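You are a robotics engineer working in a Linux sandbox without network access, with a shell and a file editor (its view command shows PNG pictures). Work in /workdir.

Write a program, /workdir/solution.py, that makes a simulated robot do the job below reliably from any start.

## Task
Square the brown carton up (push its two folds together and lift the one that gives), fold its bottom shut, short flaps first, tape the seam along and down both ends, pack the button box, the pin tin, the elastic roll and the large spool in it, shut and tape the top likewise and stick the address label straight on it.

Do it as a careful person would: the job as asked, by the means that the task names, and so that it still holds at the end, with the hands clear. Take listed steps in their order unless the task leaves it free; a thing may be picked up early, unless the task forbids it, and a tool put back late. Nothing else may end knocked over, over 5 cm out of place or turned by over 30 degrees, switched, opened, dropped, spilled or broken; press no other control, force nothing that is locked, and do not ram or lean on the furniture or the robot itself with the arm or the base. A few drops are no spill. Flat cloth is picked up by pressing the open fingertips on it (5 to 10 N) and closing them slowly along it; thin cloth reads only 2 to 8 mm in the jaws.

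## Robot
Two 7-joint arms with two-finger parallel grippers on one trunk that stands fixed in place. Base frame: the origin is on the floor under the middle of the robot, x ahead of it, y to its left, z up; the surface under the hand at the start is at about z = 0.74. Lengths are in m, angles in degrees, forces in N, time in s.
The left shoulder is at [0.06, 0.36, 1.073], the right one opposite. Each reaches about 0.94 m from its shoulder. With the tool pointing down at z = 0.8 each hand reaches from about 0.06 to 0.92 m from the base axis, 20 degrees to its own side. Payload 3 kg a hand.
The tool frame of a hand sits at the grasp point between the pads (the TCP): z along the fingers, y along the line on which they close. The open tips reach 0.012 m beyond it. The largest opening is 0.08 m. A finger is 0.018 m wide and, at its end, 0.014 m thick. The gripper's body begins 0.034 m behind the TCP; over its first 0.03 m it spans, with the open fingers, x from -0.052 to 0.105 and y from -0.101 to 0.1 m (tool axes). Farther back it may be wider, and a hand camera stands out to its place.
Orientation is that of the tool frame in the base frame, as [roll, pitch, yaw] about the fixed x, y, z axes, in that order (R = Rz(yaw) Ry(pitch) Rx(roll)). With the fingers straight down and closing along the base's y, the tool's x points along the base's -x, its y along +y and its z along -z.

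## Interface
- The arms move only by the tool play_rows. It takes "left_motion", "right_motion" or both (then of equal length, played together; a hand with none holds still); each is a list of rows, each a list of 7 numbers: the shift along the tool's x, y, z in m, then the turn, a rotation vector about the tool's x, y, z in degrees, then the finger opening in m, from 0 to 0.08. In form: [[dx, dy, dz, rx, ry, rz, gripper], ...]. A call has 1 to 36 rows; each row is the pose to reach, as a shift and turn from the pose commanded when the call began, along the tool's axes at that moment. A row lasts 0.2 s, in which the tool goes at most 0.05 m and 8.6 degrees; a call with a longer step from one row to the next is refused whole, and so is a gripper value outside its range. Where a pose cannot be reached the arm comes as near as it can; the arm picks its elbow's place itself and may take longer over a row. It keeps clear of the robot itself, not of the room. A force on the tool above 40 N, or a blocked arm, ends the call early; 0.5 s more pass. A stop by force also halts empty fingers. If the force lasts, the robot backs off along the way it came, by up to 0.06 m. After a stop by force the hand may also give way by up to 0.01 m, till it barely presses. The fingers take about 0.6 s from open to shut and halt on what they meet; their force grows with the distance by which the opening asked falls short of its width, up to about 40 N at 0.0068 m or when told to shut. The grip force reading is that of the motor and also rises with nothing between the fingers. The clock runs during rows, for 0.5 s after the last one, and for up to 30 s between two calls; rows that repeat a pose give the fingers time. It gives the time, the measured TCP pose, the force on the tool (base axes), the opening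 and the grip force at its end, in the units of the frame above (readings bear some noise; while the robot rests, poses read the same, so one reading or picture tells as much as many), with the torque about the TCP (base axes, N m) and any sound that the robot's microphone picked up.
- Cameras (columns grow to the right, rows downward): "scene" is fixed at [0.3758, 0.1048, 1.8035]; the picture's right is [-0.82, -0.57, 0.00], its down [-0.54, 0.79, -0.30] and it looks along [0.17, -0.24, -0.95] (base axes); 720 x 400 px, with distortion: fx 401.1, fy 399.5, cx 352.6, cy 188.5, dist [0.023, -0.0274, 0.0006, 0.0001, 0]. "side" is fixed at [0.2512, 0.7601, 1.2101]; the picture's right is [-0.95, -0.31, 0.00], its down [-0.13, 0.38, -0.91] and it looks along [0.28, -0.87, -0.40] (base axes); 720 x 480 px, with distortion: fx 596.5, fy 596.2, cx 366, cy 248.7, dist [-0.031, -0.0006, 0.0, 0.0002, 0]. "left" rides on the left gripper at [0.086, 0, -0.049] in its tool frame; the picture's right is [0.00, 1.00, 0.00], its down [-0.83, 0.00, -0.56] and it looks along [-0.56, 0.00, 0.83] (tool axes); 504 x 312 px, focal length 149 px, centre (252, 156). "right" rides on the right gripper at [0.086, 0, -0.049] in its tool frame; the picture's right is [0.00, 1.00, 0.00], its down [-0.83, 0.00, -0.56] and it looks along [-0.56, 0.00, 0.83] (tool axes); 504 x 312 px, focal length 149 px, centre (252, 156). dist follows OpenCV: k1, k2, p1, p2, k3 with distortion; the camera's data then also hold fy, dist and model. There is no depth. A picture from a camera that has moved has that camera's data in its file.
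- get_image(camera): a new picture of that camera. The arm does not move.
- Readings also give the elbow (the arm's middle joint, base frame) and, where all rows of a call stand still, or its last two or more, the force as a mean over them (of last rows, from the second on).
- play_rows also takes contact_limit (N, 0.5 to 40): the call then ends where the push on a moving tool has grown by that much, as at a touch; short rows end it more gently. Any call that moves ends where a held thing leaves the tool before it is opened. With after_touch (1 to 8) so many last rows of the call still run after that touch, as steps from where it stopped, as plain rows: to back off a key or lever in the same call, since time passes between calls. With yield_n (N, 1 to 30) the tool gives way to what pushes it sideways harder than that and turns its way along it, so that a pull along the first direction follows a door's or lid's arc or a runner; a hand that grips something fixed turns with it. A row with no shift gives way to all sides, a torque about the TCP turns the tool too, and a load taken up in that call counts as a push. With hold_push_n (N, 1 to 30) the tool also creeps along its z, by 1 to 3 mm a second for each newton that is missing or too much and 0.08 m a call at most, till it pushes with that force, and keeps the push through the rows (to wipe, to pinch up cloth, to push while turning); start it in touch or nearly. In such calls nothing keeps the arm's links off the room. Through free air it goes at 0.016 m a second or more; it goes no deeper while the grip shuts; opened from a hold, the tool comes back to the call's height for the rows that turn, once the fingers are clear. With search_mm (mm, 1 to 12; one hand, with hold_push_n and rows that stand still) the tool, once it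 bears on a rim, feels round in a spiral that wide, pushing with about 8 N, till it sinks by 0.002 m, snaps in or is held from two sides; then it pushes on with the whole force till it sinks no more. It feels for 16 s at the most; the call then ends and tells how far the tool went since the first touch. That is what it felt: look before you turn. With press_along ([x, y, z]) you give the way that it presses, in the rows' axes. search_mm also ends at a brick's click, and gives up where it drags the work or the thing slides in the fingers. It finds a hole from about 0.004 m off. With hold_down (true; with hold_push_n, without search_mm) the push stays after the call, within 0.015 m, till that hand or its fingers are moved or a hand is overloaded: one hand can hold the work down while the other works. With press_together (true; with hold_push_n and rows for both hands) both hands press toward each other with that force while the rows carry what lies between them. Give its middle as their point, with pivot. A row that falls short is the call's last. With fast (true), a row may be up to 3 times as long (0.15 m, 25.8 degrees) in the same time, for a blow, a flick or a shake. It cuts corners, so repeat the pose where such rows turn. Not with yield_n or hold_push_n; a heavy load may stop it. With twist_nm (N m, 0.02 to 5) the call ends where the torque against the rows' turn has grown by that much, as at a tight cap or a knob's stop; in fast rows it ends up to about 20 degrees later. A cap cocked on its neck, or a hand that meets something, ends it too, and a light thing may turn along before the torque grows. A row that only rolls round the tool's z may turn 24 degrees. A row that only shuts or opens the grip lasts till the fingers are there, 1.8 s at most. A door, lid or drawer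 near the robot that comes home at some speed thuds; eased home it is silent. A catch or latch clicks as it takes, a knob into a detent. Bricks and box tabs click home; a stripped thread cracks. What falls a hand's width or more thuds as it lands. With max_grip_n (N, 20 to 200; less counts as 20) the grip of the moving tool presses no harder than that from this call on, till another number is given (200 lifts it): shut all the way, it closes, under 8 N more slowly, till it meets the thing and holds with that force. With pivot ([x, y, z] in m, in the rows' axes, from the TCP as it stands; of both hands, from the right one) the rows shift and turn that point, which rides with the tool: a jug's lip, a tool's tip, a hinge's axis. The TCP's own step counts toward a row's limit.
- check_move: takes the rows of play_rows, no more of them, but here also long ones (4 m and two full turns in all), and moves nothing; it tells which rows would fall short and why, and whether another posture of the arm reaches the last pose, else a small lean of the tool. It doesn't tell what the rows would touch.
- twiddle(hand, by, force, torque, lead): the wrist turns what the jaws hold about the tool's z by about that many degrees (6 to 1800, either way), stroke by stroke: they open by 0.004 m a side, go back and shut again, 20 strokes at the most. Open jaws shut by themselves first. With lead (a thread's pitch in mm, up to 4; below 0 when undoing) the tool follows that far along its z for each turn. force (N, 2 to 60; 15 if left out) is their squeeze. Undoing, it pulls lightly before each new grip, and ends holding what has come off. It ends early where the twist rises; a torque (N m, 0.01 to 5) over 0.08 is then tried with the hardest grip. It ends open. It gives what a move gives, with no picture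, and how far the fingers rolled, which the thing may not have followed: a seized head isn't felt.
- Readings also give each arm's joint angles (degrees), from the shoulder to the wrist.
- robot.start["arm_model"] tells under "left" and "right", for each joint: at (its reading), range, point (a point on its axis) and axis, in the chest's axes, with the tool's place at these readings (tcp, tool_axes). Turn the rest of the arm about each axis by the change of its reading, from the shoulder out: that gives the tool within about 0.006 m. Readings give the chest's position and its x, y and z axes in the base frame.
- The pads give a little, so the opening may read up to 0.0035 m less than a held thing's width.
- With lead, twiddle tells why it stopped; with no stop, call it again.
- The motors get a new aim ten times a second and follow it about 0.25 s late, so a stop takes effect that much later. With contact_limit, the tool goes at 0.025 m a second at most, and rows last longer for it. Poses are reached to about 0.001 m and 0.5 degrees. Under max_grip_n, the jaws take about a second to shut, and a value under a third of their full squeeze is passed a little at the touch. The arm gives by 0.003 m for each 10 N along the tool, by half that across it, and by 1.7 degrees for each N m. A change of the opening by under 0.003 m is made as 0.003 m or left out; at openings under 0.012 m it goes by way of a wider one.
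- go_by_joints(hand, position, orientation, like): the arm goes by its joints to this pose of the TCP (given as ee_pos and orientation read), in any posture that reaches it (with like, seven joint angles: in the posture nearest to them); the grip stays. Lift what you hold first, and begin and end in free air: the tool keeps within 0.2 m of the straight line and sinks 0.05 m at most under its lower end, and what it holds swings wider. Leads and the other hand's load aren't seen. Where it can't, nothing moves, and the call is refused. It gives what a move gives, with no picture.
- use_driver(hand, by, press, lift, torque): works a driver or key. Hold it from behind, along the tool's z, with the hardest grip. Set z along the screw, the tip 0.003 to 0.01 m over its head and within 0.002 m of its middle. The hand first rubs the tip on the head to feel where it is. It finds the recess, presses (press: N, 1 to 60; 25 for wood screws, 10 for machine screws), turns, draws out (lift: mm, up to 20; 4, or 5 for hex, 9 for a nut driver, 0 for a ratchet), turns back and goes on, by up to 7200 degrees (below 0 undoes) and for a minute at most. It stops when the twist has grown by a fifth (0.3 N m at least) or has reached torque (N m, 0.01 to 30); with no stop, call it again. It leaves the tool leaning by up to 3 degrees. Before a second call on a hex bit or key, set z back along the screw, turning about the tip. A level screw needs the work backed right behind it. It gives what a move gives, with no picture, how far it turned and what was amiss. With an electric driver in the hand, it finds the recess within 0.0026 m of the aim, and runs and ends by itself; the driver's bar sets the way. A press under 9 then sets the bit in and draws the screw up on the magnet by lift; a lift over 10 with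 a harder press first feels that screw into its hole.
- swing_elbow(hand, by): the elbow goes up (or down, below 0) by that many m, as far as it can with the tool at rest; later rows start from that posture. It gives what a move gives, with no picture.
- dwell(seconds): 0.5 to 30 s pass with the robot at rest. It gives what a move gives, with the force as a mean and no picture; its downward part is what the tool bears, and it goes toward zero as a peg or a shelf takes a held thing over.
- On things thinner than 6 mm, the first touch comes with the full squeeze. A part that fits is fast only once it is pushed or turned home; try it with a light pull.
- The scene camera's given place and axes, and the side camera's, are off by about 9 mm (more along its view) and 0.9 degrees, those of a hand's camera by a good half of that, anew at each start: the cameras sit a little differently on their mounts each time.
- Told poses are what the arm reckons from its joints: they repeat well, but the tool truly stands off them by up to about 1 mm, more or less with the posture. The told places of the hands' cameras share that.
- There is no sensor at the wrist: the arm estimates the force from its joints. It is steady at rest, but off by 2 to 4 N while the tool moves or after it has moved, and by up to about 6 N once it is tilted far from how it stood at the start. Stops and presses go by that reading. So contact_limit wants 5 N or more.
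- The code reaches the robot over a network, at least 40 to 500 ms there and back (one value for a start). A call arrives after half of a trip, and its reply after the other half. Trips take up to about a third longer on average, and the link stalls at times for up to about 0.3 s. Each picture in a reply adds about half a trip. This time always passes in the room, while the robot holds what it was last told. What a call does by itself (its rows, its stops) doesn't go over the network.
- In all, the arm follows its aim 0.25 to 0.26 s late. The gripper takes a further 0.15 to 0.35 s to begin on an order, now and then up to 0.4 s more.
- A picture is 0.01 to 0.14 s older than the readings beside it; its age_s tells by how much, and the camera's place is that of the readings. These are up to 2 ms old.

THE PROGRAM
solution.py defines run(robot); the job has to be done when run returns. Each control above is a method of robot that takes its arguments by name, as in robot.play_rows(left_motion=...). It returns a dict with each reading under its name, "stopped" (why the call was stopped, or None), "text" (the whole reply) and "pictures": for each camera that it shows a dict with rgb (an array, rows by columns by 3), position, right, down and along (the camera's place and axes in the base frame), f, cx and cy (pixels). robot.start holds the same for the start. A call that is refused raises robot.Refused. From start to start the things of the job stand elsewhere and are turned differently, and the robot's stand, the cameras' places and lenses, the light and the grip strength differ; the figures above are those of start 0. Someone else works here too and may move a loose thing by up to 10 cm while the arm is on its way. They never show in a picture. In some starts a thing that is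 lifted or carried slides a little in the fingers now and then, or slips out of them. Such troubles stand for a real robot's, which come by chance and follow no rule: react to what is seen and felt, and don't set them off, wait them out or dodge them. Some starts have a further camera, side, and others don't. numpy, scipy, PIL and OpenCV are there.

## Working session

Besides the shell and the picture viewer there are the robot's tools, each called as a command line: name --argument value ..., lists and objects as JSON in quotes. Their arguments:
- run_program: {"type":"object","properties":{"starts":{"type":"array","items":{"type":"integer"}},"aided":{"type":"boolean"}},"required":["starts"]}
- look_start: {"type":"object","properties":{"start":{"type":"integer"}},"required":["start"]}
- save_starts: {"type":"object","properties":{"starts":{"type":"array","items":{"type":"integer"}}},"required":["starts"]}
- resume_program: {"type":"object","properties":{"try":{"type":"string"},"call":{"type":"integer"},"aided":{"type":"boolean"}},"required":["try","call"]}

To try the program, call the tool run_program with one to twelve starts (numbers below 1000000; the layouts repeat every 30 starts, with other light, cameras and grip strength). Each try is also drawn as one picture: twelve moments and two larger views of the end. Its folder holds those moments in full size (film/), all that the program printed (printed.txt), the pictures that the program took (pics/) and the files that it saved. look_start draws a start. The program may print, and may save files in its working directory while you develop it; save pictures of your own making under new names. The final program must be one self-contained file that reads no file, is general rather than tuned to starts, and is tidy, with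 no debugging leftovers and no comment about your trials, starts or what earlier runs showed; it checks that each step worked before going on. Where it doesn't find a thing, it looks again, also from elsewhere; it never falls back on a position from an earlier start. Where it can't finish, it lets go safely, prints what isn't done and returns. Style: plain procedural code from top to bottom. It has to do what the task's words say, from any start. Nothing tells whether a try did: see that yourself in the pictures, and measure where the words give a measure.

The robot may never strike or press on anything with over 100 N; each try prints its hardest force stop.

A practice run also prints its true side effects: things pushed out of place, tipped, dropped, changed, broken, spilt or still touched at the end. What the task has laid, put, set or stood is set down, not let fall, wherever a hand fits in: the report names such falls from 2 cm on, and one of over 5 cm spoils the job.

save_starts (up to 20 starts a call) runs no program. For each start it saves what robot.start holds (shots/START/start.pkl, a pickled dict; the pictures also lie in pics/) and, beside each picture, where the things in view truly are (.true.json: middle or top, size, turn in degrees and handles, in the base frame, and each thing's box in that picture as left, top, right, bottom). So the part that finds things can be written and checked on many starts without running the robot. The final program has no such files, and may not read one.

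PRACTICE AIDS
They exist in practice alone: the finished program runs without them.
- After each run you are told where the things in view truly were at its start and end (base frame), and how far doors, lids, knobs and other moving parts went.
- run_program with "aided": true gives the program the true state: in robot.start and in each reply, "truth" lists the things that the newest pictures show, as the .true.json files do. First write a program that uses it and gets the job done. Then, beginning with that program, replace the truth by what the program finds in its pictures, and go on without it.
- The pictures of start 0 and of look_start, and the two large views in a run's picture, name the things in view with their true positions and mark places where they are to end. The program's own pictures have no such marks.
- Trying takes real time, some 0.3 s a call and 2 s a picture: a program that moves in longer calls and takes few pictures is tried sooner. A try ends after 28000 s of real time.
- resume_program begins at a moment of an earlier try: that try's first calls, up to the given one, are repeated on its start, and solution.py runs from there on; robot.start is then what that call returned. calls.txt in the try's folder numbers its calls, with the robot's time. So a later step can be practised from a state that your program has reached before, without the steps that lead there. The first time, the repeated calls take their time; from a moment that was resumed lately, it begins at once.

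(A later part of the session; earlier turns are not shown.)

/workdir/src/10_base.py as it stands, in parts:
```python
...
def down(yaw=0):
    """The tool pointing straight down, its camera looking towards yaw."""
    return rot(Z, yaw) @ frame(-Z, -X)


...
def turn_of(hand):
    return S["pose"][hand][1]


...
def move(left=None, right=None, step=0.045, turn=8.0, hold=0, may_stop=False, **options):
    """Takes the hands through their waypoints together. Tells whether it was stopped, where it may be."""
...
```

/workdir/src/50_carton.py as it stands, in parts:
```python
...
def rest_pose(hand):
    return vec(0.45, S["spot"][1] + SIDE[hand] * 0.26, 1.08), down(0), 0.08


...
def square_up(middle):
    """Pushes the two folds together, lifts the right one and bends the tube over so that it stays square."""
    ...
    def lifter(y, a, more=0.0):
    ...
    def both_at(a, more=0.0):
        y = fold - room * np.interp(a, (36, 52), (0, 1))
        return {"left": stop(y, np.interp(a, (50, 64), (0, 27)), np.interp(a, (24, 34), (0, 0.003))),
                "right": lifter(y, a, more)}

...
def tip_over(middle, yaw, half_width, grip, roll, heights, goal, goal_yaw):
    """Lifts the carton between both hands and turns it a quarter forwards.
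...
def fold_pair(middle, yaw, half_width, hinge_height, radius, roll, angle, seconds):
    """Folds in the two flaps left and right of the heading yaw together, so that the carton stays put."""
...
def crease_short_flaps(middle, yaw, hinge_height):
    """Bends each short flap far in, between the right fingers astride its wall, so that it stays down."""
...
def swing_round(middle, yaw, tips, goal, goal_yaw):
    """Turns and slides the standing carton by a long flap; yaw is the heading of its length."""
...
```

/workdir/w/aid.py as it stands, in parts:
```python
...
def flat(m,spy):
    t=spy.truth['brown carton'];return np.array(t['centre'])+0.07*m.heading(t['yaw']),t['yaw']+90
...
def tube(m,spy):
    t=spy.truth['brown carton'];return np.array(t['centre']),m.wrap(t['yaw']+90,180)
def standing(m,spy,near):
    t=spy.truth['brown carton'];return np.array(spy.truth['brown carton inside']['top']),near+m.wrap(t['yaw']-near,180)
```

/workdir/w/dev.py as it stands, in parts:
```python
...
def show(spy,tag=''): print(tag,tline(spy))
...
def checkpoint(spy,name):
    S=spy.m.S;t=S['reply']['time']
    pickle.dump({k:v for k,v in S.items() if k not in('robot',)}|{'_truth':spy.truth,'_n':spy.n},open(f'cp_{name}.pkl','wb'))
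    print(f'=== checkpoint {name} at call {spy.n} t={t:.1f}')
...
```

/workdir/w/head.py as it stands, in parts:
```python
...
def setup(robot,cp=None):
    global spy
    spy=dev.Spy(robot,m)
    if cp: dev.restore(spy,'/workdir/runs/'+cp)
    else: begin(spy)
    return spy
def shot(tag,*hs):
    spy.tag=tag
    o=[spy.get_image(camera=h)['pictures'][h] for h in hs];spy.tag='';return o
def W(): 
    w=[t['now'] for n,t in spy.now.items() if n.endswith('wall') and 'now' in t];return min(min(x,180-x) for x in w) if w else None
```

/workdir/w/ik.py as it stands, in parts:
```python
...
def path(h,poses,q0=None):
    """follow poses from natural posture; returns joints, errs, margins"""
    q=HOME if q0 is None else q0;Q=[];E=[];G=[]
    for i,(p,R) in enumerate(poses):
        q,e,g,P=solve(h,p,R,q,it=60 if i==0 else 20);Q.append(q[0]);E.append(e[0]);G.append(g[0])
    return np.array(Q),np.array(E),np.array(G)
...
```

```bash
cd /workdir && cat src/50_carton.py && cat solution.py && cat w/dev.py w/head.py w/aid.py
```

```text
# ---------------------------------------------------------------- the carton's shape

def rest_pose(hand):
    return vec(0.45, S["spot"][1] + SIDE[hand] * 0.26, 1.08), down(0), 0.08


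def plan_places():
    """Chooses where the carton lies, is turned over and is taped, between the gun and the things on the left."""
    edge, right, left = S["edge"], S["right_limit"], S["left_limit"]

    def between(low, high):
        return float(np.clip(-0.2, low, high)) if low <= high else (low + high) / 2

    S["flat_spot"] = vec(edge + 0.105, between(right + 0.19, left - 0.215), TABLE)
    S["spot"] = vec(max(edge + 0.115, 0.46), between(right + 0.15, left - 0.24), TABLE)
    S["tape_spot"] = vec(0.58 + 0.45 * (edge - 0.395), between(right + 0.13, left - 0.19), TABLE)
    S["tape_yaw"] = 3 - 100 * (edge - 0.395)


def drag_flat(middle, yaw):
    """Slides the flat carton to its place, square to the robot, under the open right fingertips."""
    goal = S["flat_spot"]
    turn = np.clip(-yaw, -85, 85)
    start_yaw = np.clip(0, -40 - min(turn, 0), 120 - max(turn, 0))
    start_yaw += wrap(yaw - start_yaw, 90)
    go("right", at(middle, 0.80), down(start_yaw), 0.08)
    go("right", at(middle, 0.775), step=0.02)
    touch("right", -0.022 * Z)
    low = place_of("right")[2] - 0.004
    go("right", at(middle, low), step=0.002, hold=1)
    move(right=[(at(middle + (goal - middle) * min(1, 1.6 * s), low), down(start_yaw + turn * s))
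                for s in np.linspace(0, 1, 9)[1:]], step=0.015, turn=4, hold=1)
    shift("right", 0.03 * Z, step=0.01)


def square_up(middle):
    """Pushes the two folds together, lifts the right one and bends the tube over so that it stays square."""
    x, fold = middle[0], middle[1] + 0.171
    room = float(np.clip(fold - (S["left_limit"] - 0.155), 0, 0.12))

    def stop(y, lean, z=0.0):
        R = rot(X, -lean) @ down(-90)
        tip = vec(x, y, TABLE + z + 0.0012 + 0.018 * np.sin(np.radians(lean)))
        return tip - R @ vec(-0.009, 0, TIP), R, 0.0

    def lifter(y, a, more=0.0):
        s, c = np.sin(np.radians(a)), np.cos(np.radians(a))
        squeeze = np.interp(a, (0, 5, 10, 17, 30, 45), (0.007, 0.02 + more, 0.021 + more, 0.016, 0.002, 0))
        beside = vec(x, y - 0.197 - 0.14 * c - 0.0035 * s + squeeze,
                     TABLE + 0.14 * s + np.interp(a, (0, 10, 45, 70), (0.0015, -0.002, -0.009, -0.007)))
        on_top = vec(x, y - 0.195 - 0.136 * c - 0.002 * s, TABLE + 0.002 + 0.136 * s - 0.002 * c)
        R = rot(X, -np.interp(a, (10, 30), (8, 0))) @ down(-90)
        return beside + (on_top - beside) * np.interp(a, (68, 78), (0, 1)) - R @ vec(0.009, 0, TIP), R, 0.0

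    def both_at(a, more=0.0):
        y = fold - room * np.interp(a, (36, 52), (0, 1))
        return {"left": stop(y, np.interp(a, (50, 64), (0, 27)), np.interp(a, (24, 34), (0, 0.003))),
                "right": lifter(y, a, more)}

    clear, R, _ = lifter(fold - 0.026, 0)
    move(left=[stop(fold + 0.04, 0, 0.2), stop(fold + 0.012, 0, 0.03)],
         right=[(clear + 0.2 * Z, R, 0.0), (clear + 0.03 * Z, R)])
    for more in (0.0, 0.003, 0.005, None):
        move(left=stop(fold + 0.012, 0), right=(clear, R), step=0.008)
        if more is None:
            raise Trouble("the carton's folds do not give")
        both([both_at(0)], step=0.004, hold=1)
        both([both_at(a, more) for a in np.arange(1, 31, 1.5)], hold=2)
        if force("left")[1] - force("right")[1] < 32:
            break
        both([both_at(a) for a in (25, 20, 15, 10, 5, 0)])
    both([both_at(a) for a in np.arange(32, 79, 2)], step=0.009, turn=4, hold=1)
    fold -= room
    move(left=[stop(fold + 0.02, 27, 0.02), stop(fold + 0.05, 27, 0.12), stop(fold + 0.16, 0, 0.3)], step=0.03)
    move(right=[lifter(fold, a) for a in range(81, 133, 3)], hold=12, may_stop=True)
    move(right=[(lifter(fold, a)[0] + 0.005 * Z, down(-90)) for a in range(126, 85, -4)]
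         + [(lifter(fold, 88)[0] + 0.05 * Z, None)])
    return vec(x, fold - 0.11, TABLE)


def wall_hold(middle, yaw, reach, roll, offset):
    """Both hands' fingertips on two opposite walls, which face left and right of the heading yaw."""
    across = heading(yaw + 90)
    up = rot(across, roll) @ Z
    poses = {}
    for hand in HANDS:
        outward = SIDE[hand] * across
        R = frame(-outward * np.cos(np.radians(14)) - up * np.sin(np.radians(14)), up)
        poses[hand] = (middle + offset + outward * reach - R @ vec(0.009, 0, TIP), R, 0.03)
    return poses


def tip_over(middle, yaw, half_width, grip, roll, heights, goal, goal_yaw):
    """Lifts the carton between both hands and turns it a quarter forwards.

    grip is where the fingertips lie, ahead of and above the walls' middle; heights are those of
    that middle over the table before, during and after the turn.
    """
    def pose(p, height, heading_now, angle, gap):
        offset = rot(Z, heading_now) @ rot(Y, angle) @ vec(grip[0], 0, grip[1])
        return wall_hold(at(p, TABLE + height), heading_now, half_width + gap, roll + angle, offset)

    before, during, after = heights
    squeeze = -0.005
    above = pose(middle, before + 0.17, yaw, 0, 0.05)
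    both([{hand: (above[hand][0], rot(X, -SIDE[hand] * 50) @ down(0), 0.03) for hand in HANDS}]
         * (turn_of("left")[2, 2] < -0.8) + [above, pose(middle, before + 0.03, yaw, 0, 0.025)])
    both([pose(middle, before, yaw, 0, 0.012)], step=0.02)
    both([pose(middle, before, yaw, 0, squeeze)], step=0.004, hold=1)
    both([pose(middle, before + 0.01, yaw, 0, squeeze)], step=0.005)
    both([pose(middle, during, yaw, 0, squeeze)]
         + [pose(middle + (goal - middle) * s, during, yaw + (goal_yaw - yaw) * s, 90 * s, squeeze)
            for s in np.linspace(0, 1, 16)[1:]]
         + [pose(goal, after + 0.008, goal_yaw, 90, squeeze)], step=0.02)
    both([pose(goal, after - 0.001, goal_yaw, 90, squeeze)], step=0.003, hold=1)
    both([pose(goal, after - 0.001, goal_yaw, 90, 0.012)], step=0.004)
    both([pose(goal, after + 0.02, goal_yaw, 90, 0.025), pose(goal, after + 0.14, goal_yaw, 90, 0.05)])


def on_flap(hinge, outward, angle, radius, R, gap=0.0):
    """The closed fingertip on the outer face of a flap that is turned in by angle."""
    s, c = np.sin(np.radians(angle)), np.cos(np.radians(angle))
    along, normal = Z * c - outward * s, outward * c + Z * s
    corners = fingertips(R, 0.0)
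    return (hinge + along * (radius - corners.mean(0) @ along)
            + normal * (CARD / 2 + gap - (corners @ normal).min()), R, 0.0)


def fold_pair(middle, yaw, half_width, hinge_height, radius, roll, angle, seconds):
    """Folds in the two flaps left and right of the heading yaw together, so that the carton stays put."""
    def pose(a, gap=0.0, rise=0.0):
        poses = {}
        for hand in HANDS:
            outward = SIDE[hand] * heading(yaw + 90)
            R = rot(Z, yaw) @ rot(X, -SIDE[hand] * (55 if roll else 48)) @ down(-SIDE[hand] * roll)
            poses[hand] = on_flap(at(middle, hinge_height + rise) + outward * half_width, outward, a, radius, R, gap)
        return poses

    both([pose(0, 0.04, 0.09), pose(0, 0.02)])
    both([pose(a) for a in np.linspace(0, angle, 16)], step=0.007, hold=int(seconds * 5))
    both([pose(a) for a in np.linspace(angle, 40, 7)] + [pose(30, 0.02, 0.03), pose(0, 0.04, 0.09)], step=0.02)


def crease_short_flaps(middle, yaw, hinge_height):
    """Bends each short flap far in, between the right fingers astride its wall, so that it stays down."""
    across, R = heading(yaw + 90), down(yaw)
    for side in (1, -1):
        wall = middle + side * HALF_LONG * across - 0.036 * heading(yaw)
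        astride, low = wall - side * 0.011 * across, hinge_height - 0.014
        go("right", at(astride, hinge_height + 0.065), R, 0.042)
        go("right", at(astride, low + 0.016), step=0.012)
        go("right", at(astride, low), step=0.005, hold=1)
        go("right", at(wall - side * 0.013 * across, low), opening=0.03, hold=3)
        go("right", at(wall - side * 0.009 * across, low), opening=0.022, hold=20)
        go("right", at(astride, low), opening=0.042, hold=3)
        go("right", at(astride, hinge_height + 0.065), step=0.02)


def swing_round(middle, yaw, tips, goal, goal_yaw):
    """Turns and slides the standing carton by a long flap; yaw is the heading of its length."""
    def pose(s, rise):
        now = yaw + (goal_yaw - yaw) * s
        return at(middle + (goal - middle) * s + HALF_SHORT * heading(now + 90), tips - 0.014 + rise), down(now)

    go("right", *pose(0, 0.06), 0.05)
    go("right", *pose(0, 0), step=0.02)
    go("right", opening=0.0, hold=4)
    if not 0.001 < width("right") < 0.008:
        raise Trouble("the long flap is not between the fingers")
    move(right=[pose(s, 0.001) for s in np.linspace(0, 1, 16)] + [pose(1, 0)], step=0.012, hold=2)
    go("right", opening=0.04, hold=3)
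    go("right", *pose(1, 0.06))
import sys;sys.path.insert(0,'/workdir/w')
from head import *
def run(robot):
    spy=setup(robot,'050_start0/cp_dragged.pkl')
    c=square_up(aid.flat(m,spy)[0]);print(c);dev.show(spy);dev.checkpoint(spy,'squared')
    go('right',at(c,1.05)-0.1*X,down(0),0.08);shot('tube','right')
    c,yaw=aid.tube(m,spy)
    tip_over(c,yaw,0.1037,(-0.02,0.042),-25,(0.0735,0.155,0.1205),S['spot'],0);dev.show(spy);dev.checkpoint(spy,'flip1')
    c,yaw=aid.standing(m,spy,90);print(c,yaw)
    fold_pair(c,yaw-90,HALF_LONG,0.908,0.045,0,105,0.5);dev.show(spy)
    move(left=rest_pose('left'),right=(at(c,1.1)-0.1*X,down(0),0.08));shot('short','right')
    c,yaw=aid.standing(m,spy,90);print(c,yaw)
    crease_short_flaps(c,yaw-90,0.908);dev.show(spy);dev.checkpoint(spy,'creased')
    c,yaw=aid.standing(m,spy,90)
    swing_round(c,yaw,0.982,S['tape_spot'],S['tape_yaw']);dev.show(spy)
    c,yaw=aid.standing(m,spy,0);print(c,yaw)
    go('right',at(c,1.12)-0.1*X,down(0),0.08);shot('swung','right')
    fold_pair(c,yaw,HALF_SHORT,0.912,0.055,90,98,4);dev.show(spy);dev.checkpoint(spy,'folded')
"""dev harness: builds the program from src/, logs, saves pictures and state"""
import glob,os,pickle,sys,types,time,numpy as np,cv2
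np.set_printoptions(precision=4,suppress=True,linewidth=220)
def source(): return '\n\n'.join(open(f).read().rstrip('\n')+'\n' for f in sorted(glob.glob('/workdir/src/*.py')))
def build(src=None):
    m=types.ModuleType('m');exec(compile(src or source(),'main','exec'),m.__dict__);return m
def log(*a):
    with open('log.txt','a') as f: print(*a,file=f)
class Spy:
    def __init__(s,robot,m,verbose=True):
        s.r=robot;s.m=m;s.start=robot.start;s.Refused=robot.Refused;s.n=0;s.truth={};s.tag='';s.verbose=verbose;s.k=0;s.note(robot.start)
    def note(s,r):
        s.now={t['name']:t for t in r.get('truth',[])};s.truth.update(s.now)
    def __getattr__(s,name):
        f=getattr(s.r,name)
        def g(**kw):
            r=f(**kw);s.n+=1;s.note(r)
            fr=sys._getframe(1);names=[]
            while fr and len(names)<6:
                if fr.f_code.co_filename in('main',) or fr.f_code.co_filename.endswith('solution.py'): names.append((fr.f_code.co_name,fr.f_lineno))
                fr=fr.f_back
            names=[n for n in names if n[0] not in('move','go','shift','both','touch','wait','look','g','<listcomp>')]
            where='%s:%d'%names[0] if names else ''
            if name=='get_image':
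                c=kw['camera'];p=dict(r['pictures'][c]);s.k+=1;fn='p%03d_%s_%s'%(s.n,c[0],s.tag or names[0][0])
                cv2.imwrite(fn+'.png',p.pop('rgb')[:,:,::-1]);pickle.dump(dict(pic=p,truth=dict(s.truth),now=list(s.now),hand=c,fix=s.m.S.get('fix'),opening=s.m.S['opening'].get(c)),open(fn+'.pkl','wb'))
            elif 'time' in r and s.verbose:
                hs=[h for h in('left','right') if h+'_motion' in kw or kw.get('hand')==h]
                o=f"#{s.n} t={r['time']:.0f} {where} "
                for h in hs: o+=f"{h[0].upper()}{np.round(r[h+'_ee_pos'],3)} F{np.round(r[h+'_force']).astype(int)} w{r[h+'_width']*1000:.1f} j{np.round(r[h+'_joint angles']).astype(int)} e{r[h+'_elbow'][2]:.2f} "
                ex=[l for l in r['text'].split('\n') if not l.startswith(('stops so far','time','left_','right_','chest','left joints','right joints'))]
                o=' '.join(o.split())
                log(o,('!! '+' | '.join(ex)[:300]) if ex else '',tline(s))
            return r
        return g
def show(spy,tag=''): print(tag,tline(spy))
def tline(spy):
    o=[]
    for n,t in spy.now.items():
        if n=='brown carton': o.insert(0,f"C{t['centre']} {t['yaw']:.0f}/{t['tilt']}")
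        elif 'now' in t and abs(t['now'])>1.5: o.append({'wall':'W','bottom':'B','top':'T'}[n.split()[3]]+n.split()[2][0]+f"={t['now']:.0f}")
    return ' '.join(o[:1]+sorted(o[1:])).replace(', ',',')
def checkpoint(spy,name):
    S=spy.m.S;t=S['reply']['time']
    pickle.dump({k:v for k,v in S.items() if k not in('robot',)}|{'_truth':spy.truth,'_n':spy.n},open(f'cp_{name}.pkl','wb'))
    print(f'=== checkpoint {name} at call {spy.n} t={t:.1f}')
def restore(spy,path):
    d=pickle.load(open(path,'rb'));T=d.pop('_truth');T.update(spy.now);spy.truth=T;spy.n=d.pop('_n');spy.m.S.update(d);spy.m.S['robot']=spy
    if 'left_ee_pos' in spy.start:
        e=max(np.linalg.norm(np.array(spy.start[h+'_ee_pos'])-d['reply'][h+'_ee_pos']) for h in('left','right'))
        if e>0.003: raise SystemExit(f'checkpoint mismatch {e}')
def loadpic(f):
    f=f[:-4] if f[-4]=='.' else f
    d=pickle.load(open(f+'.pkl','rb'));p=d['pic'];p['rgb']=np.ascontiguousarray(cv2.imread(f+'.png')[:,:,::-1]);return d
import sys;sys.path.insert(0,'/workdir/w')
import dev,aid
m=dev.build();globals().update({k:v for k,v in m.__dict__.items() if k[:2]!='__'})
def setup(robot,cp=None):
    global spy
    spy=dev.Spy(robot,m)
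    if cp: dev.restore(spy,'/workdir/runs/'+cp)
    else: begin(spy)
    return spy
def shot(tag,*hs):
    spy.tag=tag
    o=[spy.get_image(camera=h)['pictures'][h] for h in hs];spy.tag='';return o
def W(): 
    w=[t['now'] for n,t in spy.now.items() if n.endswith('wall') and 'now' in t];return min(min(x,180-x) for x in w) if w else None
import numpy as np
def layout(m,spy):
    T=spy.truth;S=m.S
    S['edge']=0.395+round((T['grey cardigan']['centre'][0]-0.745)/0.05)*0.05
    g=T['red tape gun'];a=m.heading(g['yaw']);b=m.heading(g['yaw']+90)
    S['right_limit']=(np.array(g['centre'])+0.035*a+0.008*b)[1]+0.055
    ys=[]
    for n in('notions board','label feeder'):
        t=T[n];ys+=[(np.array(t['centre'])+i*t['size'][0]/2*m.heading(t['yaw'])+j*t['size'][1]/2*m.heading(t['yaw']+90))[1] for i in(1,-1) for j in(1,-1)]
    S['left_limit']=min(ys)
def flat(m,spy):
    t=spy.truth['brown carton'];return np.array(t['centre'])+0.07*m.heading(t['yaw']),t['yaw']+90
def box(m,spy):
    """middle of the walls, yaw of the length"""
    t=spy.truth['brown carton'];i=spy.truth['brown carton inside'];c=np.array(t['centre']);d=np.array(i['top'])-c
    return c,d,t['yaw'],t['tilt']
def tube(m,spy):
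    t=spy.truth['brown carton'];return np.array(t['centre']),m.wrap(t['yaw']+90,180)
def standing(m,spy,near):
    t=spy.truth['brown carton'];return np.array(spy.truth['brown carton inside']['top']),near+m.wrap(t['yaw']-near,180)
```

```bash
cd /workdir && cut -c1-330 runs/053_start0/log.txt | tail -20; ls runs | tail -12; ls runs/015_start0; cat runs/015_start0/printed.txt | cut -c1-260 | tail -40
```

```text
#12 t=19 square_up:252 L[ 0.504 -0.042 0.783] F[1 0 1] w0.0 j[ 29 36 13 115 -14 31 -38] e1.28 R[ 0.504 -0.426 0.785] F[ 0 -2 1] w0.0 j[ 10 21 -17 146 -9 14 94] e1.34  C[0.504,-0.164,0.742] -90/0 Wb=178 Wl=2
#13 t=20 square_up:255 L[ 0.504 -0.042 0.754] F[0 0 2] w0.0 j[ 30 40 12 113 -16 28 -37] e1.26 R[ 0.503 -0.426 0.755] F[0 1 0] w0.0 j[ 9 26 -15 145 -8 10 93] e1.32  C[0.504,-0.164,0.742] -90/0 Wb=178 Wl=2
#14 t=22 square_up:258 L[ 0.505 -0.049 0.753] F[ 1 12 2] w0.0 j[ 30 41 11 112 -16 30 -36] e1.26 R[ 0.503 -0.406 0.755] F[ 0 -14 1] w0.0 j[ 12 26 -16 145 -8 10 96] e1.32  C[0.505,-0.157,0.742] -90/0 Wb=178 Wl=2
#15 t=28 square_up:259 L[ 0.505 -0.05 0.753] F[ 0 10 0] w0.0 j[ 31 41 11 112 -16 29 -36] e1.26 R[ 0.504 -0.394 0.816] F[ 0 -7 2] w0.0 j[ 3 14 -6 147 4 19 83] e1.36  C[0.506,-0.16,0.742] -90/0 Wb=152 Wl=28
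#16 t=35 square_up:263 L[ 0.505 -0.169 0.759] F[0 4 2] w0.0 j[ 19 54 30 105 -9 9 -47] e1.20 R[ 0.504 -0.419 0.887] F[ 0 -3 1] w0.0 j[ 1 3 -9 147 1 30 82] e1.39  C[0.505,-0.285,0.743] -90/1 Wb=100 Wl=80
#17 t=38 square_up:265 L[ 0.504 -0.014 1.054] F[-1 0 0] w0.0 j[ 2 8 39 113 -6 60 -46] e1.38  C[0.504,-0.215,0.742] -90/0 Wb=151 Wl=29
#18 t=44 square_up:266 R[ 0.504 -0.298 0.857] F[2 0 1] w0.0 j[ 10 7 -1 147 0 25 98] e1.38  C[0.504,-0.215,0.742] -90/0 Wb=151 Wl=29
#19 t=48 square_up:267 R[ 0.504 -0.394 0.939] F[ 1 0 -2] w0.0 j[ 3 -5 -7 147 -1 39 86] e1.40  C[0.504,-0.215,0.742] -90/0 Wb=151 Wl=29
#20 t=51 run:6 R[ 0.404 -0.293 1.05 ] F[ 1 -1 1] w79.9 j[ 20 -35 -8 155 -6 60 15] e1.38  C[0.504,-0.215,0.742] -90/0 Wb=151 Wl=29
045_start0
046_start0
047_start0
048_start0
049_start0
049_start1
049_start2
049_start3
050_start0
051_start0
052_start0
053_start0
calls.txt
film
film.png
pics
printed.txt
s2.pkl
s2.png
s3.pkl
s3.png
solution.py
restored state of t= 60.4 now 60.4
t=62.0 R p=[ 0.5807 -0.2848  0.8915] err=5.7mm/0.7 F=[-0.2 -4.3 13.8] w=0.0 j=[ 16  12  -8 132   3  35  96]
TRUTH 78 C [0.581, -0.143, 0.746] yaw -90.0 tilt 2 Bb=0 Bl=0 Br=-0 Tb=0 Tf=0 Tl=0 Wb=101 Wl=79 Wr=79
t=63.8 L p=[ 0.5795 -0.0145  0.7671] err=1.4mm/0.6 F=[-3.7 -4.4  2.8] w=0.0 j=[ -4  50  36 114  -9  13 -63]
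TRUTH  C [0.581, -0.143, 0.742] yaw -90.0 tilt 0 Bb=0 Bf=0 Bl=0 Br=-0 Tb=0 Tl=0 Wb=104 Wl=76 Wr=76
t=65.6 L p=[0.5811 0.0374 0.9657] err=2.2mm/0.5 F=[-0.1 -0.9  1.1] w=0.0 j=[-30  27  60 122   2  32 -67]
TRUTH  C [0.58, -0.142, 0.742] yaw -90.0 tilt 0 Bb=0 Bf=0 Bl=0 Br=-0 Tb=0 Tl=0 Wb=104 Wl=76 Wr=76
t=67.6 R p=[ 0.5805 -0.2548  0.8953] err=5.4mm/0.8 F=[-2.  -1.2 12.4] w=0.0 j=[ 18  13  -7 131   3  36 100]
TRUTH 90 C [0.58, -0.142, 0.742] yaw -90.0 tilt 0 Bb=0 Bf=0 Bl=0 Br=-0 Tb=0 Tl=0 Wb=92 Wl=88 Wr=88
t=69.6 R p=[ 0.5804 -0.2256  0.8935] err=6.1mm/0.9 F=[ 1.  -0.5 12. ] w=0.0 j=[ 20  14  -6 130   2  36 103]
TRUTH 102 C [0.58, -0.142, 0.742] yaw -90.0 tilt 0 Bb=0 Bf=0 Bl=0 Br=-0 Tb=0 Tl=0 Wb=80 Wl=100 Wr=100
t=71.6 R p=[ 0.5801 -0.1977  0.8862] err=7.2mm/1.0 F=[ 1.3  2.4 12.6] w=0.0 j=[ 22  16  -5 129   2  35 106]
TRUTH 114 C [0.58, -0.142, 0.742] yaw -90.0 tilt 0 Bb=0 Bf=0 Br=-0 Tb=0 Tf=0 Tl=0 Wb=68 Wl=112 Wr=112
t=73.7 R p=[ 0.5787 -0.1729  0.8681] err=3.2mm/0.9 F=[0.4 2.5 3.9] w=0.0 j=[ 24  19  -4 127   2  34 108]
TRUTH 126 C [0.579, -0.15, 0.742] yaw -90.0 tilt 0 Bb=0 Bf=0 Br=-0 Tb=0 Tf=0 Tl=0 Wb=52 Wl=128 Wr=128
t=75.7 R p=[ 0.5798 -0.157   0.8566] err=11.3mm/0.6 F=[ -2.1 -11.4  21.5] w=0.0 j=[ 25  21  -4 126   2  33 110]
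TRUTH 138 C [0.579, -0.147, 0.742] yaw -91.0 tilt 0 Bb=0 Bf=1 Br=-0 Tb=-6 Tf=0 Tl=10 Wb=45 Wl=135 Wr=135
t=76.8 R p=[ 0.5809 -0.1522  0.8582] err=38.6mm/0.7 F=[-2.2 -2.   6.6] w=0.0 j=[ 26  21  -4 126   2  33 111]
   !! stops so far: 1, the hardest at 50 N | stopped in row 3 (right hand): the force on the tool passed its limit at 50 N (the readings are from after the stop); the commanded pose is now the measured one
TRUTH 150 C [0.583, -0.142, 0.743] yaw -92.0 tilt 1 Bb=0 Bf=1 Br=-0 Tb=-6 Tf=0 Tl=11 Wb=45 Wl=135 Wr=135
t=78.0 R p=[ 0.5836 -0.1499  0.8571] err=11.4mm/0.1 F=[-4.3 -2.4  5. ] w=0.0 j=[ 26  22  -4 125   2  33 111]
   !! stops so far: 2, the hardest at 50 N | stopped in row 2 (right hand): the force on the tool passed its limit at 40 N (the readings are from after the stop); the commanded pose is now the measured one
TRUTH 138 C [0.584, -0.14, 0.742] yaw -92.0 tilt 0 Bb=0 Bf=1 Bl=0 Br=-0 Tb=-9 Tf=0 Tl=15 Wb=45 Wl=135
t=80.1 R p=[ 0.5806 -0.1726  0.8645] err=1.2mm/0.1 F=[-0.9 -0.8  2.6] w=0.0 j=[ 24  19  -4 127   3  33 109]
   !! stops so far: 2, the hardest at 50 N
TRUTH 126 C [0.581, -0.154, 0.742] yaw -93.0 tilt 0 Bb=0 Bf=1 Bl=0 Br=-0 Tb=-1 Tf=0 Tl=3 Wb=50 Wl=130
t=82.1 R p=[ 0.581  -0.1972  0.8795] err=1.5mm/0.3 F=[-0.8  0.7  4.1] w=0.0 j=[ 22  16  -5 129   3  34 106]
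   !! stops so far: 2, the hardest at 50 N
TRUTH 114 C [0.582, -0.155, 0.742] yaw -92.0 tilt 0 Bb=0 Bf=1 Bl=0 Br=-0 Tb=-1 Tf=0 Tl=3 Wb=61 Wl=119
t=84.1 R p=[ 0.5806 -0.2237  0.8888] err=2.2mm/0.3 F=[0.4 2.3 7.5] w=0.0 j=[ 21  14  -6 130   3  35 103]
   !! stops so far: 2, the hardest at 50 N
TRUTH 102 C [0.582, -0.159, 0.742] yaw -92.0 tilt 0 Bb=0 Bf=1 Bl=0 Br=-0 Tb=-1 Tf=0 Tl=3 Wb=71 Wl=109
t=86.1 R p=[ 0.5806 -0.253   0.8945] err=4.6mm/0.4 F=[-3.2  1.2 14.1] w=0.0 j=[ 19  13  -7 132   3  35 100]
   !! stops so far: 2, the hardest at 50 N
TRUTH 90 C [0.583, -0.159, 0.742] yaw -92.0 tilt 0 Bb=0 Bf=1 Bl=0 Br=-0 Tb=-1 Tf=0 Tl=3 Wb=83 Wl=97
t=88.2 R p=[ 0.5802 -0.2811  0.8947] err=8.1mm/0.5 F=[-7.1 -2.3 20.3] w=0.0 j=[ 16  12  -8 133   4  34  96]
   !! stops so far: 2, the hardest at 50 N
TRUTH 78 C [0.583, -0.159, 0.742] yaw -92.0 tilt 0 Bb=0 Bf=1 Bl=0 Br=-0 Tb=-1 Tf=0 Tl=3 Wb=95 Wl=85
```

```bash
cd /workdir && cat runs/015_start0/solution.py 2>/dev/null | head -80; cat w/lib.py
```

```text
import sys;sys.path.insert(0,'/workdir/w')
from lib import *
def run(robot):
    init(robot)
    def arc(a,pre=0.004):
        s,c=np.sin(np.radians(a)),np.cos(np.radians(a))
        return V(0.58,-0.242-(0.14-pre)*c-0.002*s-0.0097,0.743+(0.14-pre)*s-0.002*c+0.011)
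    def sweep(a,b):
        move(right=[(arc(a+(b-a)*s),None) for s in np.linspace(0,1,int(abs(b-a)/3)+2)[1:]],hold=2);show(b)
    sweep(70,78)
    rel('left',V(0,0.02,0.01),v=0.005);show()
    rel('left',V(0,0.05,0.2));show()
    for a in range(78,150,12): sweep(a,a+12)
    pic('side','s2')
    for a in range(150,78,-12): sweep(a,a-12)
    pic('side','s3')
import numpy as np, json, os, sys, time, pickle, cv2
from scipy.spatial.transform import Rotation as Rot
np.set_printoptions(precision=4,suppress=True,linewidth=200)
X,Y,Z=np.eye(3)
S={'cmd':{},'g':{},'n':0}
def V(*a): return np.array(a,float)
def unit(v): v=np.array(v,float); return v/np.linalg.norm(v)
def rot(ax,deg): return Rot.from_rotvec(unit(ax)*np.radians(deg)).as_matrix()
def frame(z,x):
    z=unit(z);x=np.array(x,float);x=unit(x-z*(x@z))
    return np.c_[x,np.cross(z,x),z]
def down(yaw=0): return rot(Z,yaw)@frame(-Z,-X)
def meas(h):
    r=S['r']; return np.array(r[h+'_ee_pos']), Rot.from_euler('xyz',r[h+'_orientation'],degrees=True).as_matrix()
def force(h): return np.array(S['r'][h+'_force'])
def width(h): return S['r'][h+'_width']
def init(robot):
    S['robot']=robot;S['r']=robot.start
    if 'left_ee_pos' not in S['r']: S['r']=robot.dwell(seconds=0.5)
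    for h in('left','right'):
        S['cmd'][h]=meas(h);S['g'][h]=0.08 if width(h)>0.078 else 0.0
    import glob
    if robot.start.get('time',1)>0:
        t=S['r']['time']
        fs=[f for f in glob.glob('/workdir/w/states/*.pkl') if 0<=t-float(os.path.basename(f).split('_')[0])+0.05<40]
        best=None
        for f in fs:
            d=pickle.load(open(f,'rb'))
            e=max(np.linalg.norm(d['at'][h]-meas(h)[0]) for h in('left','right'))
            if e<0.0012 and (best is None or (d['t'],os.path.getmtime(f))>best[0]): best=((d['t'],os.path.getmtime(f)),d)
        if best: S.update(best[1]['S']);print('restored state of t=',best[0][0],'now',t)
def key(a=True): return '/workdir/w/states/%.1f_%d.pkl'%(S['r']['time'],os.getpid())
def save():
    pickle.dump({'t':S['r']['time'],'at':{h:meas(h)[0] for h in('left','right')},'S':{k:v for k,v in S.items() if k not in('robot','r')}},open(key(),'wb'))
def sync(h): S['cmd'][h]=meas(h)
def ang(A,B): return np.degrees(Rot.from_matrix(A.T@B).magnitude())
def lerp(a,b,t):
    return (a[0]+(b[0]-a[0])*t, a[1]@Rot.from_rotvec(Rot.from_matrix(a[1].T@b[1]).as_rotvec()*t).as_matrix())
def move(left=None,right=None,v=0.04,w=8.0,hold=0,quiet=False,**kw):
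    """each: list of (p,R[,g]) ; None entries keep."""
    paths={h:(p if isinstance(p,list) else [p]) for h,p in(('left',left),('right',right)) if p is not None}
    n=max(len(p) for p in paths.values())
    cur={h:S['cmd'][h] for h in paths}; g={h:S['g'][h] for h in paths}
    rows={h:[] for h in paths}
    for i in range(n):
        nxt={};k=1
        for h,p in paths.items():
            q=p[min(i,len(p)-1)]
            nxt[h]=(cur[h][0] if q[0] is None else np.array(q[0],float),cur[h][1] if q[1] is None else q[1])
            if len(q)>2: g[h]=q[2]
            k=max(k,int(np.ceil(np.linalg.norm(nxt[h][0]-cur[h][0])/v-1e-6)),int(np.ceil(ang(cur[h][1],nxt[h][1])/w-1e-6)))
        for h in paths:
            rows[h]+=[lerp(cur[h],nxt[h],j/k)+(g[h],) for j in range(1,k+1)]
        cur=nxt
    for h in paths: rows[h]+=[rows[h][-1]]*hold
    N=len(next(iter(rows.values())));i=0
    while i<N:
        j=i+1
        while j<N and j-i<36 and all(ang(S['cmd'][h][1],rows[h][j][1])<170 for h in paths): j+=1
        a={}
        for h in paths:
            p0,R0=S['cmd'][h]
            a[h+'_motion']=[[float(x) for x in list(R0.T@(p-p0))+list(np.degrees(Rot.from_matrix(R0.T@R).as_rotvec()))+[gg]] for p,R,gg in rows[h][i:j]]
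        r=S['r']=S['robot'].play_rows(**a,**kw)
        for h in paths:
            S['cmd'][h]=rows[h][j-1][:2];S['g'][h]=rows[h][j-1][2]
            e=np.linalg.norm(meas(h)[0]-S['cmd'][h][0]);ea=ang(meas(h)[1],S['cmd'][h][1])
            if r['stopped'] or 'hold_push_n' in kw or 'yield_n' in kw or e>0.012 or ea>6: sync(h)
            if not quiet: print(f"t={r['time']:.1f} {h[0].upper()} p={meas(h)[0]} err={e*1000:.1f}mm/{ea:.1f} F={force(h)} w={width(h)} j={np.round(r[h+'_joint angles']).astype(int)}")
        ex=[l for l in r['text'].split('\n') if not l.startswith(('stops so far','time','left_','right_','chest','left joints','right joints'))]
        if r['stopped'] or (ex and not (quiet and len(ex)==1 and ex[0].startswith('heard'))): print('   !!',' | '.join(ex)[:260])
        save()
        if r['stopped']: return r
        i=j
    return r
def grip(h,g,hold=3,**kw): return move(**{h:(None,None,g)},hold=hold,**kw)
def rel(h,d,**kw): return move(**{h:(S['cmd'][h][0]+np.array(d,float),None)},**kw)
def go(h,p,R=None,g=None,**kw): return move(**{h:(p,R) if g is None else (p,R,g)},**kw)
def joints(h,p,R,like=None):
    kw={} if like is None else {'like':[float(x) for x in like]}
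    r=S['r']=S['robot'].go_by_joints(hand=h,position=[float(x) for x in p],orientation=[float(x) for x in Rot.from_matrix(R).as_euler('xyz',degrees=True)],**kw)
    sync(h);print(f"t={r['time']:.1f} {h[0].upper()} byjoints p={meas(h)[0]} j={np.round(r[h+'_joint angles']).astype(int)}",r['stopped'])
    save();return r
def dwell(s):
    S['r']=S['robot'].dwell(seconds=s); return S['r']
def pic(cam,name=None):
    r=S['robot'].get_image(camera=cam);p=r['pictures'][cam]
    if 'truth' in r: S['r']['truth']=r['truth']
    if name:
        cv2.imwrite(name+'.png',p['rgb'][:,:,::-1]);pickle.dump((p,r.get('truth')),open(name+'.pkl','wb'))
    return p
def truth(): return {t['name']:t for t in S['r'].get('truth',[])}
def show(tag='',full=False):
    T=truth();o=[]
    for n,t in T.items():
        if n=='brown carton': o.insert(0,f"C {t['centre']} yaw {t['yaw']} tilt {t['tilt']}")
        elif 'now' in t: o.append({'wall':'W','bottom':'B','top':'T'}[n.split()[3]]+n.split()[2][0]+f"={t['now']:.0f}")
        elif 'tape gun' in n:
            if S.get('showgun'): o.append(f"gun {t['centre']} yaw {t['yaw']} tilt {t['tilt']} h {t['handles'][0]}")
        elif 'tape' in n: o.append(f"{n} {({k:v for k,v in t.items() if k not in('name','box')})}")
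    print('TRUTH',tag,' '.join(o[:1]+sorted(o[1:])))
    if full: print(T)
def ray(p,uv):
    uv=np.array(uv,float).reshape(-1,1,2)
    K=np.array([[p['f'],0,p['cx']],[0,p.get('fy',p['f']),p['cy']],[0,0,1]])
    n=cv2.undistortPoints(uv,K,np.array(p.get('dist',[0]*5),float)).reshape(-1,2)
    return n[:,:1]*np.array(p['right'])+n[:,1:]*np.array(p['down'])+np.array(p['along'])
def onz(p,uv,z):
    d=ray(p,uv);o=np.array(p['position']);return o+d*((z-o[2])/d[:,2:])
def proj(p,P):
    P=np.array(P,float);q=(P.reshape(-1,3)-np.array(p['position']))@np.array([p['right'],p['down'],p['along']]).T
    x,y=q[:,0]/q[:,2],q[:,1]/q[:,2]
    k1,k2,p1,p2,k3=p.get('dist',[0]*5);r2=np.minimum(x*x+y*y,4);s=1+k1*r2+k2*r2*r2+k3*r2**3
    u=(x*s+2*p1*x*y+p2*(r2+2*x*x))*p['f']+p['cx'];v=(y*s+p1*(r2+2*y*y)+2*p2*x*y)*p.get('fy',p['f'])+p['cy']
    u[q[:,2]<=0.005]=-1e4
    return np.c_[u,v].reshape(P.shape[:-1]+(2,))
def load(f):
    p=json.load(open(f+'.json'));p['rgb']=cv2.imread(f+'.png')[:,:,::-1];return p
def ortho(p,o,a,b,na,nb,res):
    """rows along a, cols along b"""
    A,B=np.meshgrid(np.arange(na),np.arange(nb),indexing='ij')
    uv=proj(p,np.array(o)+A[...,None]*res*np.array(a)+B[...,None]*res*np.array(b)).astype(np.float32)
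    return cv2.remap(np.ascontiguousarray(p['rgb']),uv[...,0],uv[...,1],cv2.INTER_CUBIC)
ROLLER=V(-0.197,-0.034,0.0)  # in tool axes
def gunpose(c,n,t,th):
    """roller centre c; n into the surface; t travel; th: angle of n from a towards b"""
    n=unit(n);t=unit(t);s,k=np.sin(np.radians(th)),np.cos(np.radians(th))
    a=n*k+t*s; b=n*s-t*k
    R=np.c_[-a,b,-np.cross(a,b)]
    return np.array(c)-R@ROLLER,R
def hold_poses(c,u,az,half,off,al=50,open_=0.04):
    """both hands on the short walls; c centre, u long axis (to the left), az azimuth about u, off contact offset along mid-up"""
    up=rot(u,az)@Z;out={}
    for h,s in(('left',1),('right',-1)):
        z=-s*u*np.cos(np.radians(al))-up*np.sin(np.radians(al))
        R=frame(z,up)
        tip=c+off+s*u*half
        out[h]=(tip-R@V(0.009,0,0.012),R,open_)
    return out
TIPS=np.array([[sx*0.009,sy*0.014,0.012] for sx in(1,-1) for sy in(1,-1)])
def on_flap(hinge,out,gam,r,R,gap=0.0):
    """TCP so that the closed fingertip touches the outer face of a flap turned in by gam, r from its hinge"""
    s,c=np.sin(np.radians(gam)),np.cos(np.radians(gam))
    d=Z*c-out*s;n=out*c+Z*s
    P=TIPS@R.T
    return hinge+d*(r-P.mean(0)@d)+n*(0.00175+gap-(P@n).min())
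def aim(az,el):
    """tool pointing to azimuth az, el below the horizon, camera up"""
    return rot(Z,az)@rot(Y,el)@frame(X,Z)
def lowest(R,g):
    P=np.array([[sx*0.009,sy*(g/2+0.014),0.012] for sx in(1,-1) for sy in(1,-1)])@R.T
    return P[P[:,2]<P[:,2].min()+1e-4].mean(0)
def inhand(tag=''):
    pic('right');T=truth().get('red tape gun');p,R=meas('right')
    if T is None: print(tag,'no gun in truth, w',width('right'));return
    print(tag,'centre',R.T@(V(*T['centre'])-p),'handle',R.T@(V(*T['handles'][0])-p),'w',width('right'),S['r']['right_finger_force'],'tq',R.T@V(*S['r']['right_ft_torque']))
CAM=V(0.086,0,-0.049);CAMDIR=V(-0.56,0,0.83)
def viewpose(eye,az,el):
    """hand pose with its camera at eye, looking toward az, el below the horizon"""
    R=aim(az,el-34);return np.array(eye)-R@CAM,R
def brief(tag=''):
    r=S['r'];h=[l[7:] for l in r['text'].split('\n') if l.startswith('heard')]
    print(tag,'F',np.round(force('right'),1),'w',width('right'),'err',np.round(1000*(meas('right')[0]-S['cmd']['right'][0]),1),round(ang(meas('right')[1],S['cmd']['right'][1]),1),h)
def cpos(): 
    T=truth().get('brown carton');return None if T is None else (T['centre'],T['yaw'],T['tilt'])
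```

```bash
cd /workdir && python3 - <<'E'
import re
s=open('src/50_carton.py').read()
a=s.index("    def lifter(y, a, more=0.0):");b=s.index("    def both_at(a, more=0.0):")
s=s[:a]+'''    def lifter(y, a, more=0.0, press=1.0):
        wall = rot(X, -a) @ -Y
        corner = vec(x, y - 0.202, TABLE + CARD / 2) + 0.14 * wall + CARD / 2 * rot(X, -a) @ Z * vec(0, -1, 1)
        squeeze = np.interp(a, (0, 5, 10, 17, 30, 45, 78, 100),
                            (0.012, 0.025 + more, 0.026 + more, 0.0205, 0.006, 0.004, 0.004, 0.001))
        load = np.interp(a, (55, 75, 105, 130), (0, 0.006, 0.005, 0.002))
        R = rot(X, -np.interp(a, (32, 72), (8, 45))) @ down(90)
        contact = vec(-0.009, 0, TIP - np.interp(a, (0, 10, 45), (0.002, 0.0055, 0.012)))
        return corner + press * (squeeze * Y - load * wall) - R @ contact, R, 0.0

'''+s[b:]
s=s.replace("clear, R, _ = lifter(fold - 0.026, 0)","clear, R, _ = lifter(fold - 0.026, 0)")
s=s.replace('''    move(right=[(lifter(fold, a)[0] + 0.005 * Z, down(-90)) for a in range(126, 85, -4)]
         + [(lifter(fold, 88)[0] + 0.05 * Z, None)])
''','''    move(right=[lifter(fold, a, press=-0.5) for a in range(126, 81, -4)]
         + [(lifter(fold, 82)[0] + vec(0, -0.02, 0.05), None)])
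''')
s=s.replace('''         * (turn_of("left")[2, 2] < -0.8) +''','''         * bool(turn_of("left")[2, 2] < -0.8) +''')
open('src/50_carton.py','w').write(s)
E
python3 -c "
import sys;sys.path.insert(0,'w')
from head import *
for a in (0,45,90,130): print(rot(X,-a)@-Y, rot(X,-a)@Z*vec(0,-1,1))"
```

```text
[ 0. -1.  0.] [ 0. -0.  1.]
[ 0.     -0.7071  0.7071] [ 0.     -0.7071  0.7071]
[ 0. -0.  1.] [ 0. -1.  0.]
[0.     0.6428 0.766 ] [ 0.     -0.766  -0.6428]
```

```bash
cd /workdir && python3 - <<'E'
s=open('src/50_carton.py').read()
s=s.replace("corner = vec(x, y - 0.202, TABLE + CARD / 2) + 0.14 * wall + CARD / 2 * rot(X, -a) @ Z * vec(0, -1, 1)","corner = vec(x, y - 0.202, TABLE + CARD) + 0.14 * wall")
s=s.replace("0.0205, 0.006, 0.004, 0.004, 0.001))","0.0205, 0.006, 0.003, 0.002, 0))")
open('src/50_carton.py','w').write(s)
E
cat > solution.py <<'E'
import sys;sys.path.insert(0,'/workdir/w')
from head import *
def run(robot):
    spy=setup(robot,'050_start0/cp_dragged.pkl')
    c=square_up(aid.flat(m,spy)[0]);print(c);dev.show(spy);dev.checkpoint(spy,'squared')
    go('right',at(c,1.05)-0.1*X,down(0),0.08);shot('tube','right')
    if W()<75: return
    c,yaw=aid.tube(m,spy)
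    tip_over(c,yaw,0.1037,(-0.02,0.042),-25,(0.0735,0.155,0.1205),S['spot'],0);dev.show(spy);dev.checkpoint(spy,'flip1')
    c,yaw=aid.standing(m,spy,90);print(c,yaw)
    fold_pair(c,yaw-90,HALF_LONG,0.908,0.045,0,105,0.5);dev.show(spy)
    move(left=rest_pose('left'),right=(at(c,1.1)-0.1*X,down(0),0.08));shot('short','right')
    c,yaw=aid.standing(m,spy,90);print(c,yaw)
    crease_short_flaps(c,yaw-90,0.908);dev.show(spy);dev.checkpoint(spy,'creased')
    c,yaw=aid.standing(m,spy,90)
    swing_round(c,yaw,0.982,S['tape_spot'],S['tape_yaw']);dev.show(spy)
    c,yaw=aid.standing(m,spy,0);print(c,yaw)
    go('right',at(c,1.12)-0.1*X,down(0),0.08);shot('swung','right')
    fold_pair(c,yaw,HALF_SHORT,0.912,0.055,90,98,4);dev.show(spy);dev.checkpoint(spy,'folded')
E
```

```text
(no output)
```

resume_program --try "050_start0" --call 11 --aided true

```text
start 0: the program crashed; ended at 91 s after 24 calls; force stops 1, the hardest at 40 N; side effects: none; picture: runs/054_start0/film.png
truly, at the start (base frame, m): brown carton middle [0.58, -0.15, 0.742], turned -90.0 degrees; button box middle [0.453, 0.183, 0.76], turned -11.0 degrees; brown carton inside top [0.535, -0.15, 0.813], turned -90.0 degrees; pin tin middle [0.554, 0.158, 0.758], turned -19.0 degrees; elastic roll middle [0.474, 0.268, 0.76], turned -14.0 degrees; large spool middle [0.575, 0.244, 0.776], turned -14.0 degrees; address label middle [0.719, 0.07, 0.815], turned -90.0 degrees; notions board middle [0.514, 0.213, 0.744], turned -14.0 degrees; grey cardigan middle [0.745, 0.309, 0.768], its own corners (two of the hem, then the upper outer ends) [[0.753, 0.383, 0.743], [0.815, 0.23, 0.743], [0.744, 0.255, 0.745], [0.688, 0.311, 0.742]], the middle of its top edge [0.802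, 0.337, 0.742], 16% lying open; brown carton back top flap middle [0.666, -0.29, 0.751], turned to 0.0 degrees (shut 90.0, open 0.0); brown carton back wall middle [0.58, -0.29, 0.751], turned to 178.0 degrees (shut 90.0, open 0.0); brown carton back bottom flap middle [0.494, -0.29, 0.751], turned to 0.0 degrees (shut 90.0, open 0.0); label feeder middle [0.745, 0.07, 0.777], turned -90.0 degrees; brown carton front top flap middle [0.666, -0.15, 0.742], turned to 0.0 degrees (shut 90.0, open 0.0); brown carton left top flap middle [0.662, -0.12, 0.748], turned to 0.0 degrees (shut 90.0, open 0.0); brown carton left wall middle [0.58, -0.12, 0.748], turned to 2.0 degrees (shut 90.0, open 0.0)
truly, at the end (base frame, m): brown carton middle [0.439, -0.228, 0.861], turned -90.0 degrees; button box middle [0.453, 0.183, 0.76], turned -11.0 degrees; brown carton inside top [0.511, -0.229, 0.906], turned -90.0 degrees; pin tin middle [0.554, 0.158, 0.758], turned -19.0 degrees; elastic roll middle [0.474, 0.268, 0.76], turned -14.0 degrees; large spool middle [0.575, 0.244, 0.776], turned -14.0 degrees; address label middle [0.719, 0.07, 0.815], turned -90.0 degrees; brown carton front bottom flap middle [0.439, -0.228, 0.948], turned to 0.2 degrees (shut 90.0, open 0.0); brown carton left bottom flap middle [0.512, -0.155, 0.93], turned to 52.3 degrees (shut 90.0, open 0.0); brown carton back bottom flap middle [0.583, -0.229, 0.948], turned to 0.0 degrees (shut 90.0, open 0.0); brown carton right bottom flap middle [0.511, -0.303, 0.93], turned to 51.9 degrees (shut 90.0, open 0.0); brown carton left wall middle [0.512, -0.127, 0.861], turned to 89.8 degrees (shut 90.0, open 0.0); brown carton back wall middle [0.583, -0.229, 0.861], turned to 90.2 degrees (shut 90.0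, open 0.0); brown carton right wall middle [0.511, -0.331, 0.861], turned to 89.8 degrees (shut 90.0, open 0.0); brown carton front top flap middle [0.44, -0.228, 0.775], turned to 1.0 degrees (shut 90.0, open 0.0); brown carton left top flap middle [0.512, -0.127, 0.779], turned to 0.0 degrees (shut 90.0, open 0.0)
truly, parts that move: brown carton back top flap turns from 90 (shut) to 0 (open) degrees: 0 at the start, 0 to 0.8 on the way, 0.5 at the end; brown carton back wall turns from 90 (shut) to 0 (open) degrees: 178 at the start, 47.3 to 178 on the way, 90.2 at the end; brown carton back bottom flap turns from 90 (shut) to 0 (open) degrees: 0 at the start, 0 to 0 on the way, 0 at the end; brown carton front top flap turns from 90 (shut) to 0 (open) degrees: 0 at the start, 0 to 1.1 on the way, 1 at the end; brown carton left top flap turns from 90 (shut) to 0 (open) degrees: 0 at the start, 0 to 0 on the way, 0 at the end; brown carton left wall turns from 90 (shut) to 0 (open) degrees: 2 at the start, 2 to 132.7 on the way, 89.8 at the end; brown carton front bottom flap turns from 90 (shut) to 0 (open) degrees: 0.1 at the start, 0.1 to 0.2 on the way, 0.2 at the end; brown carton left bottom flap turns from 90 (shut) to 0 (open) degrees: 0 at the start, 0 to 101.8 on the way, 52.3 at the end
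[ 0.504 -0.293  0.74 ]
 C[0.505,-0.282,0.742] -90/0 Wb=98 Wl=82
=== checkpoint squared at call 19 t=48.6
 C[0.439,-0.227,0.861] -90/90 Wb=91 Wl=89
=== checkpoint flip1 at call 29 t=72.8
[ 0.511 -0.228  0.906] 90.0
 C[0.439,-0.228,0.861] -90/90 Bl=52 Br=52 Wb=90 Wl=90
[ 0.511 -0.229  0.906] 90.0
Traceback (most recent call last):
  File "solution.py", line 14, in run
    crease_short_flaps(c,yaw-90,0.908);dev.show(spy);dev.checkpoint(spy,'creased')
    ~~~~~~~~~~~~~~~~~~^^^^^^^^^^^^^^^^
  File "main", line 342, in crease_short_flaps
  File "main", line 164, in go
  File "main", line 156, in move
m.Trouble: stopped in row 4 (right hand): the force on the tool passed its limit at 40 N (the readings are from after the stop) (hand on the other arm); the commanded pose is now the measured one
```

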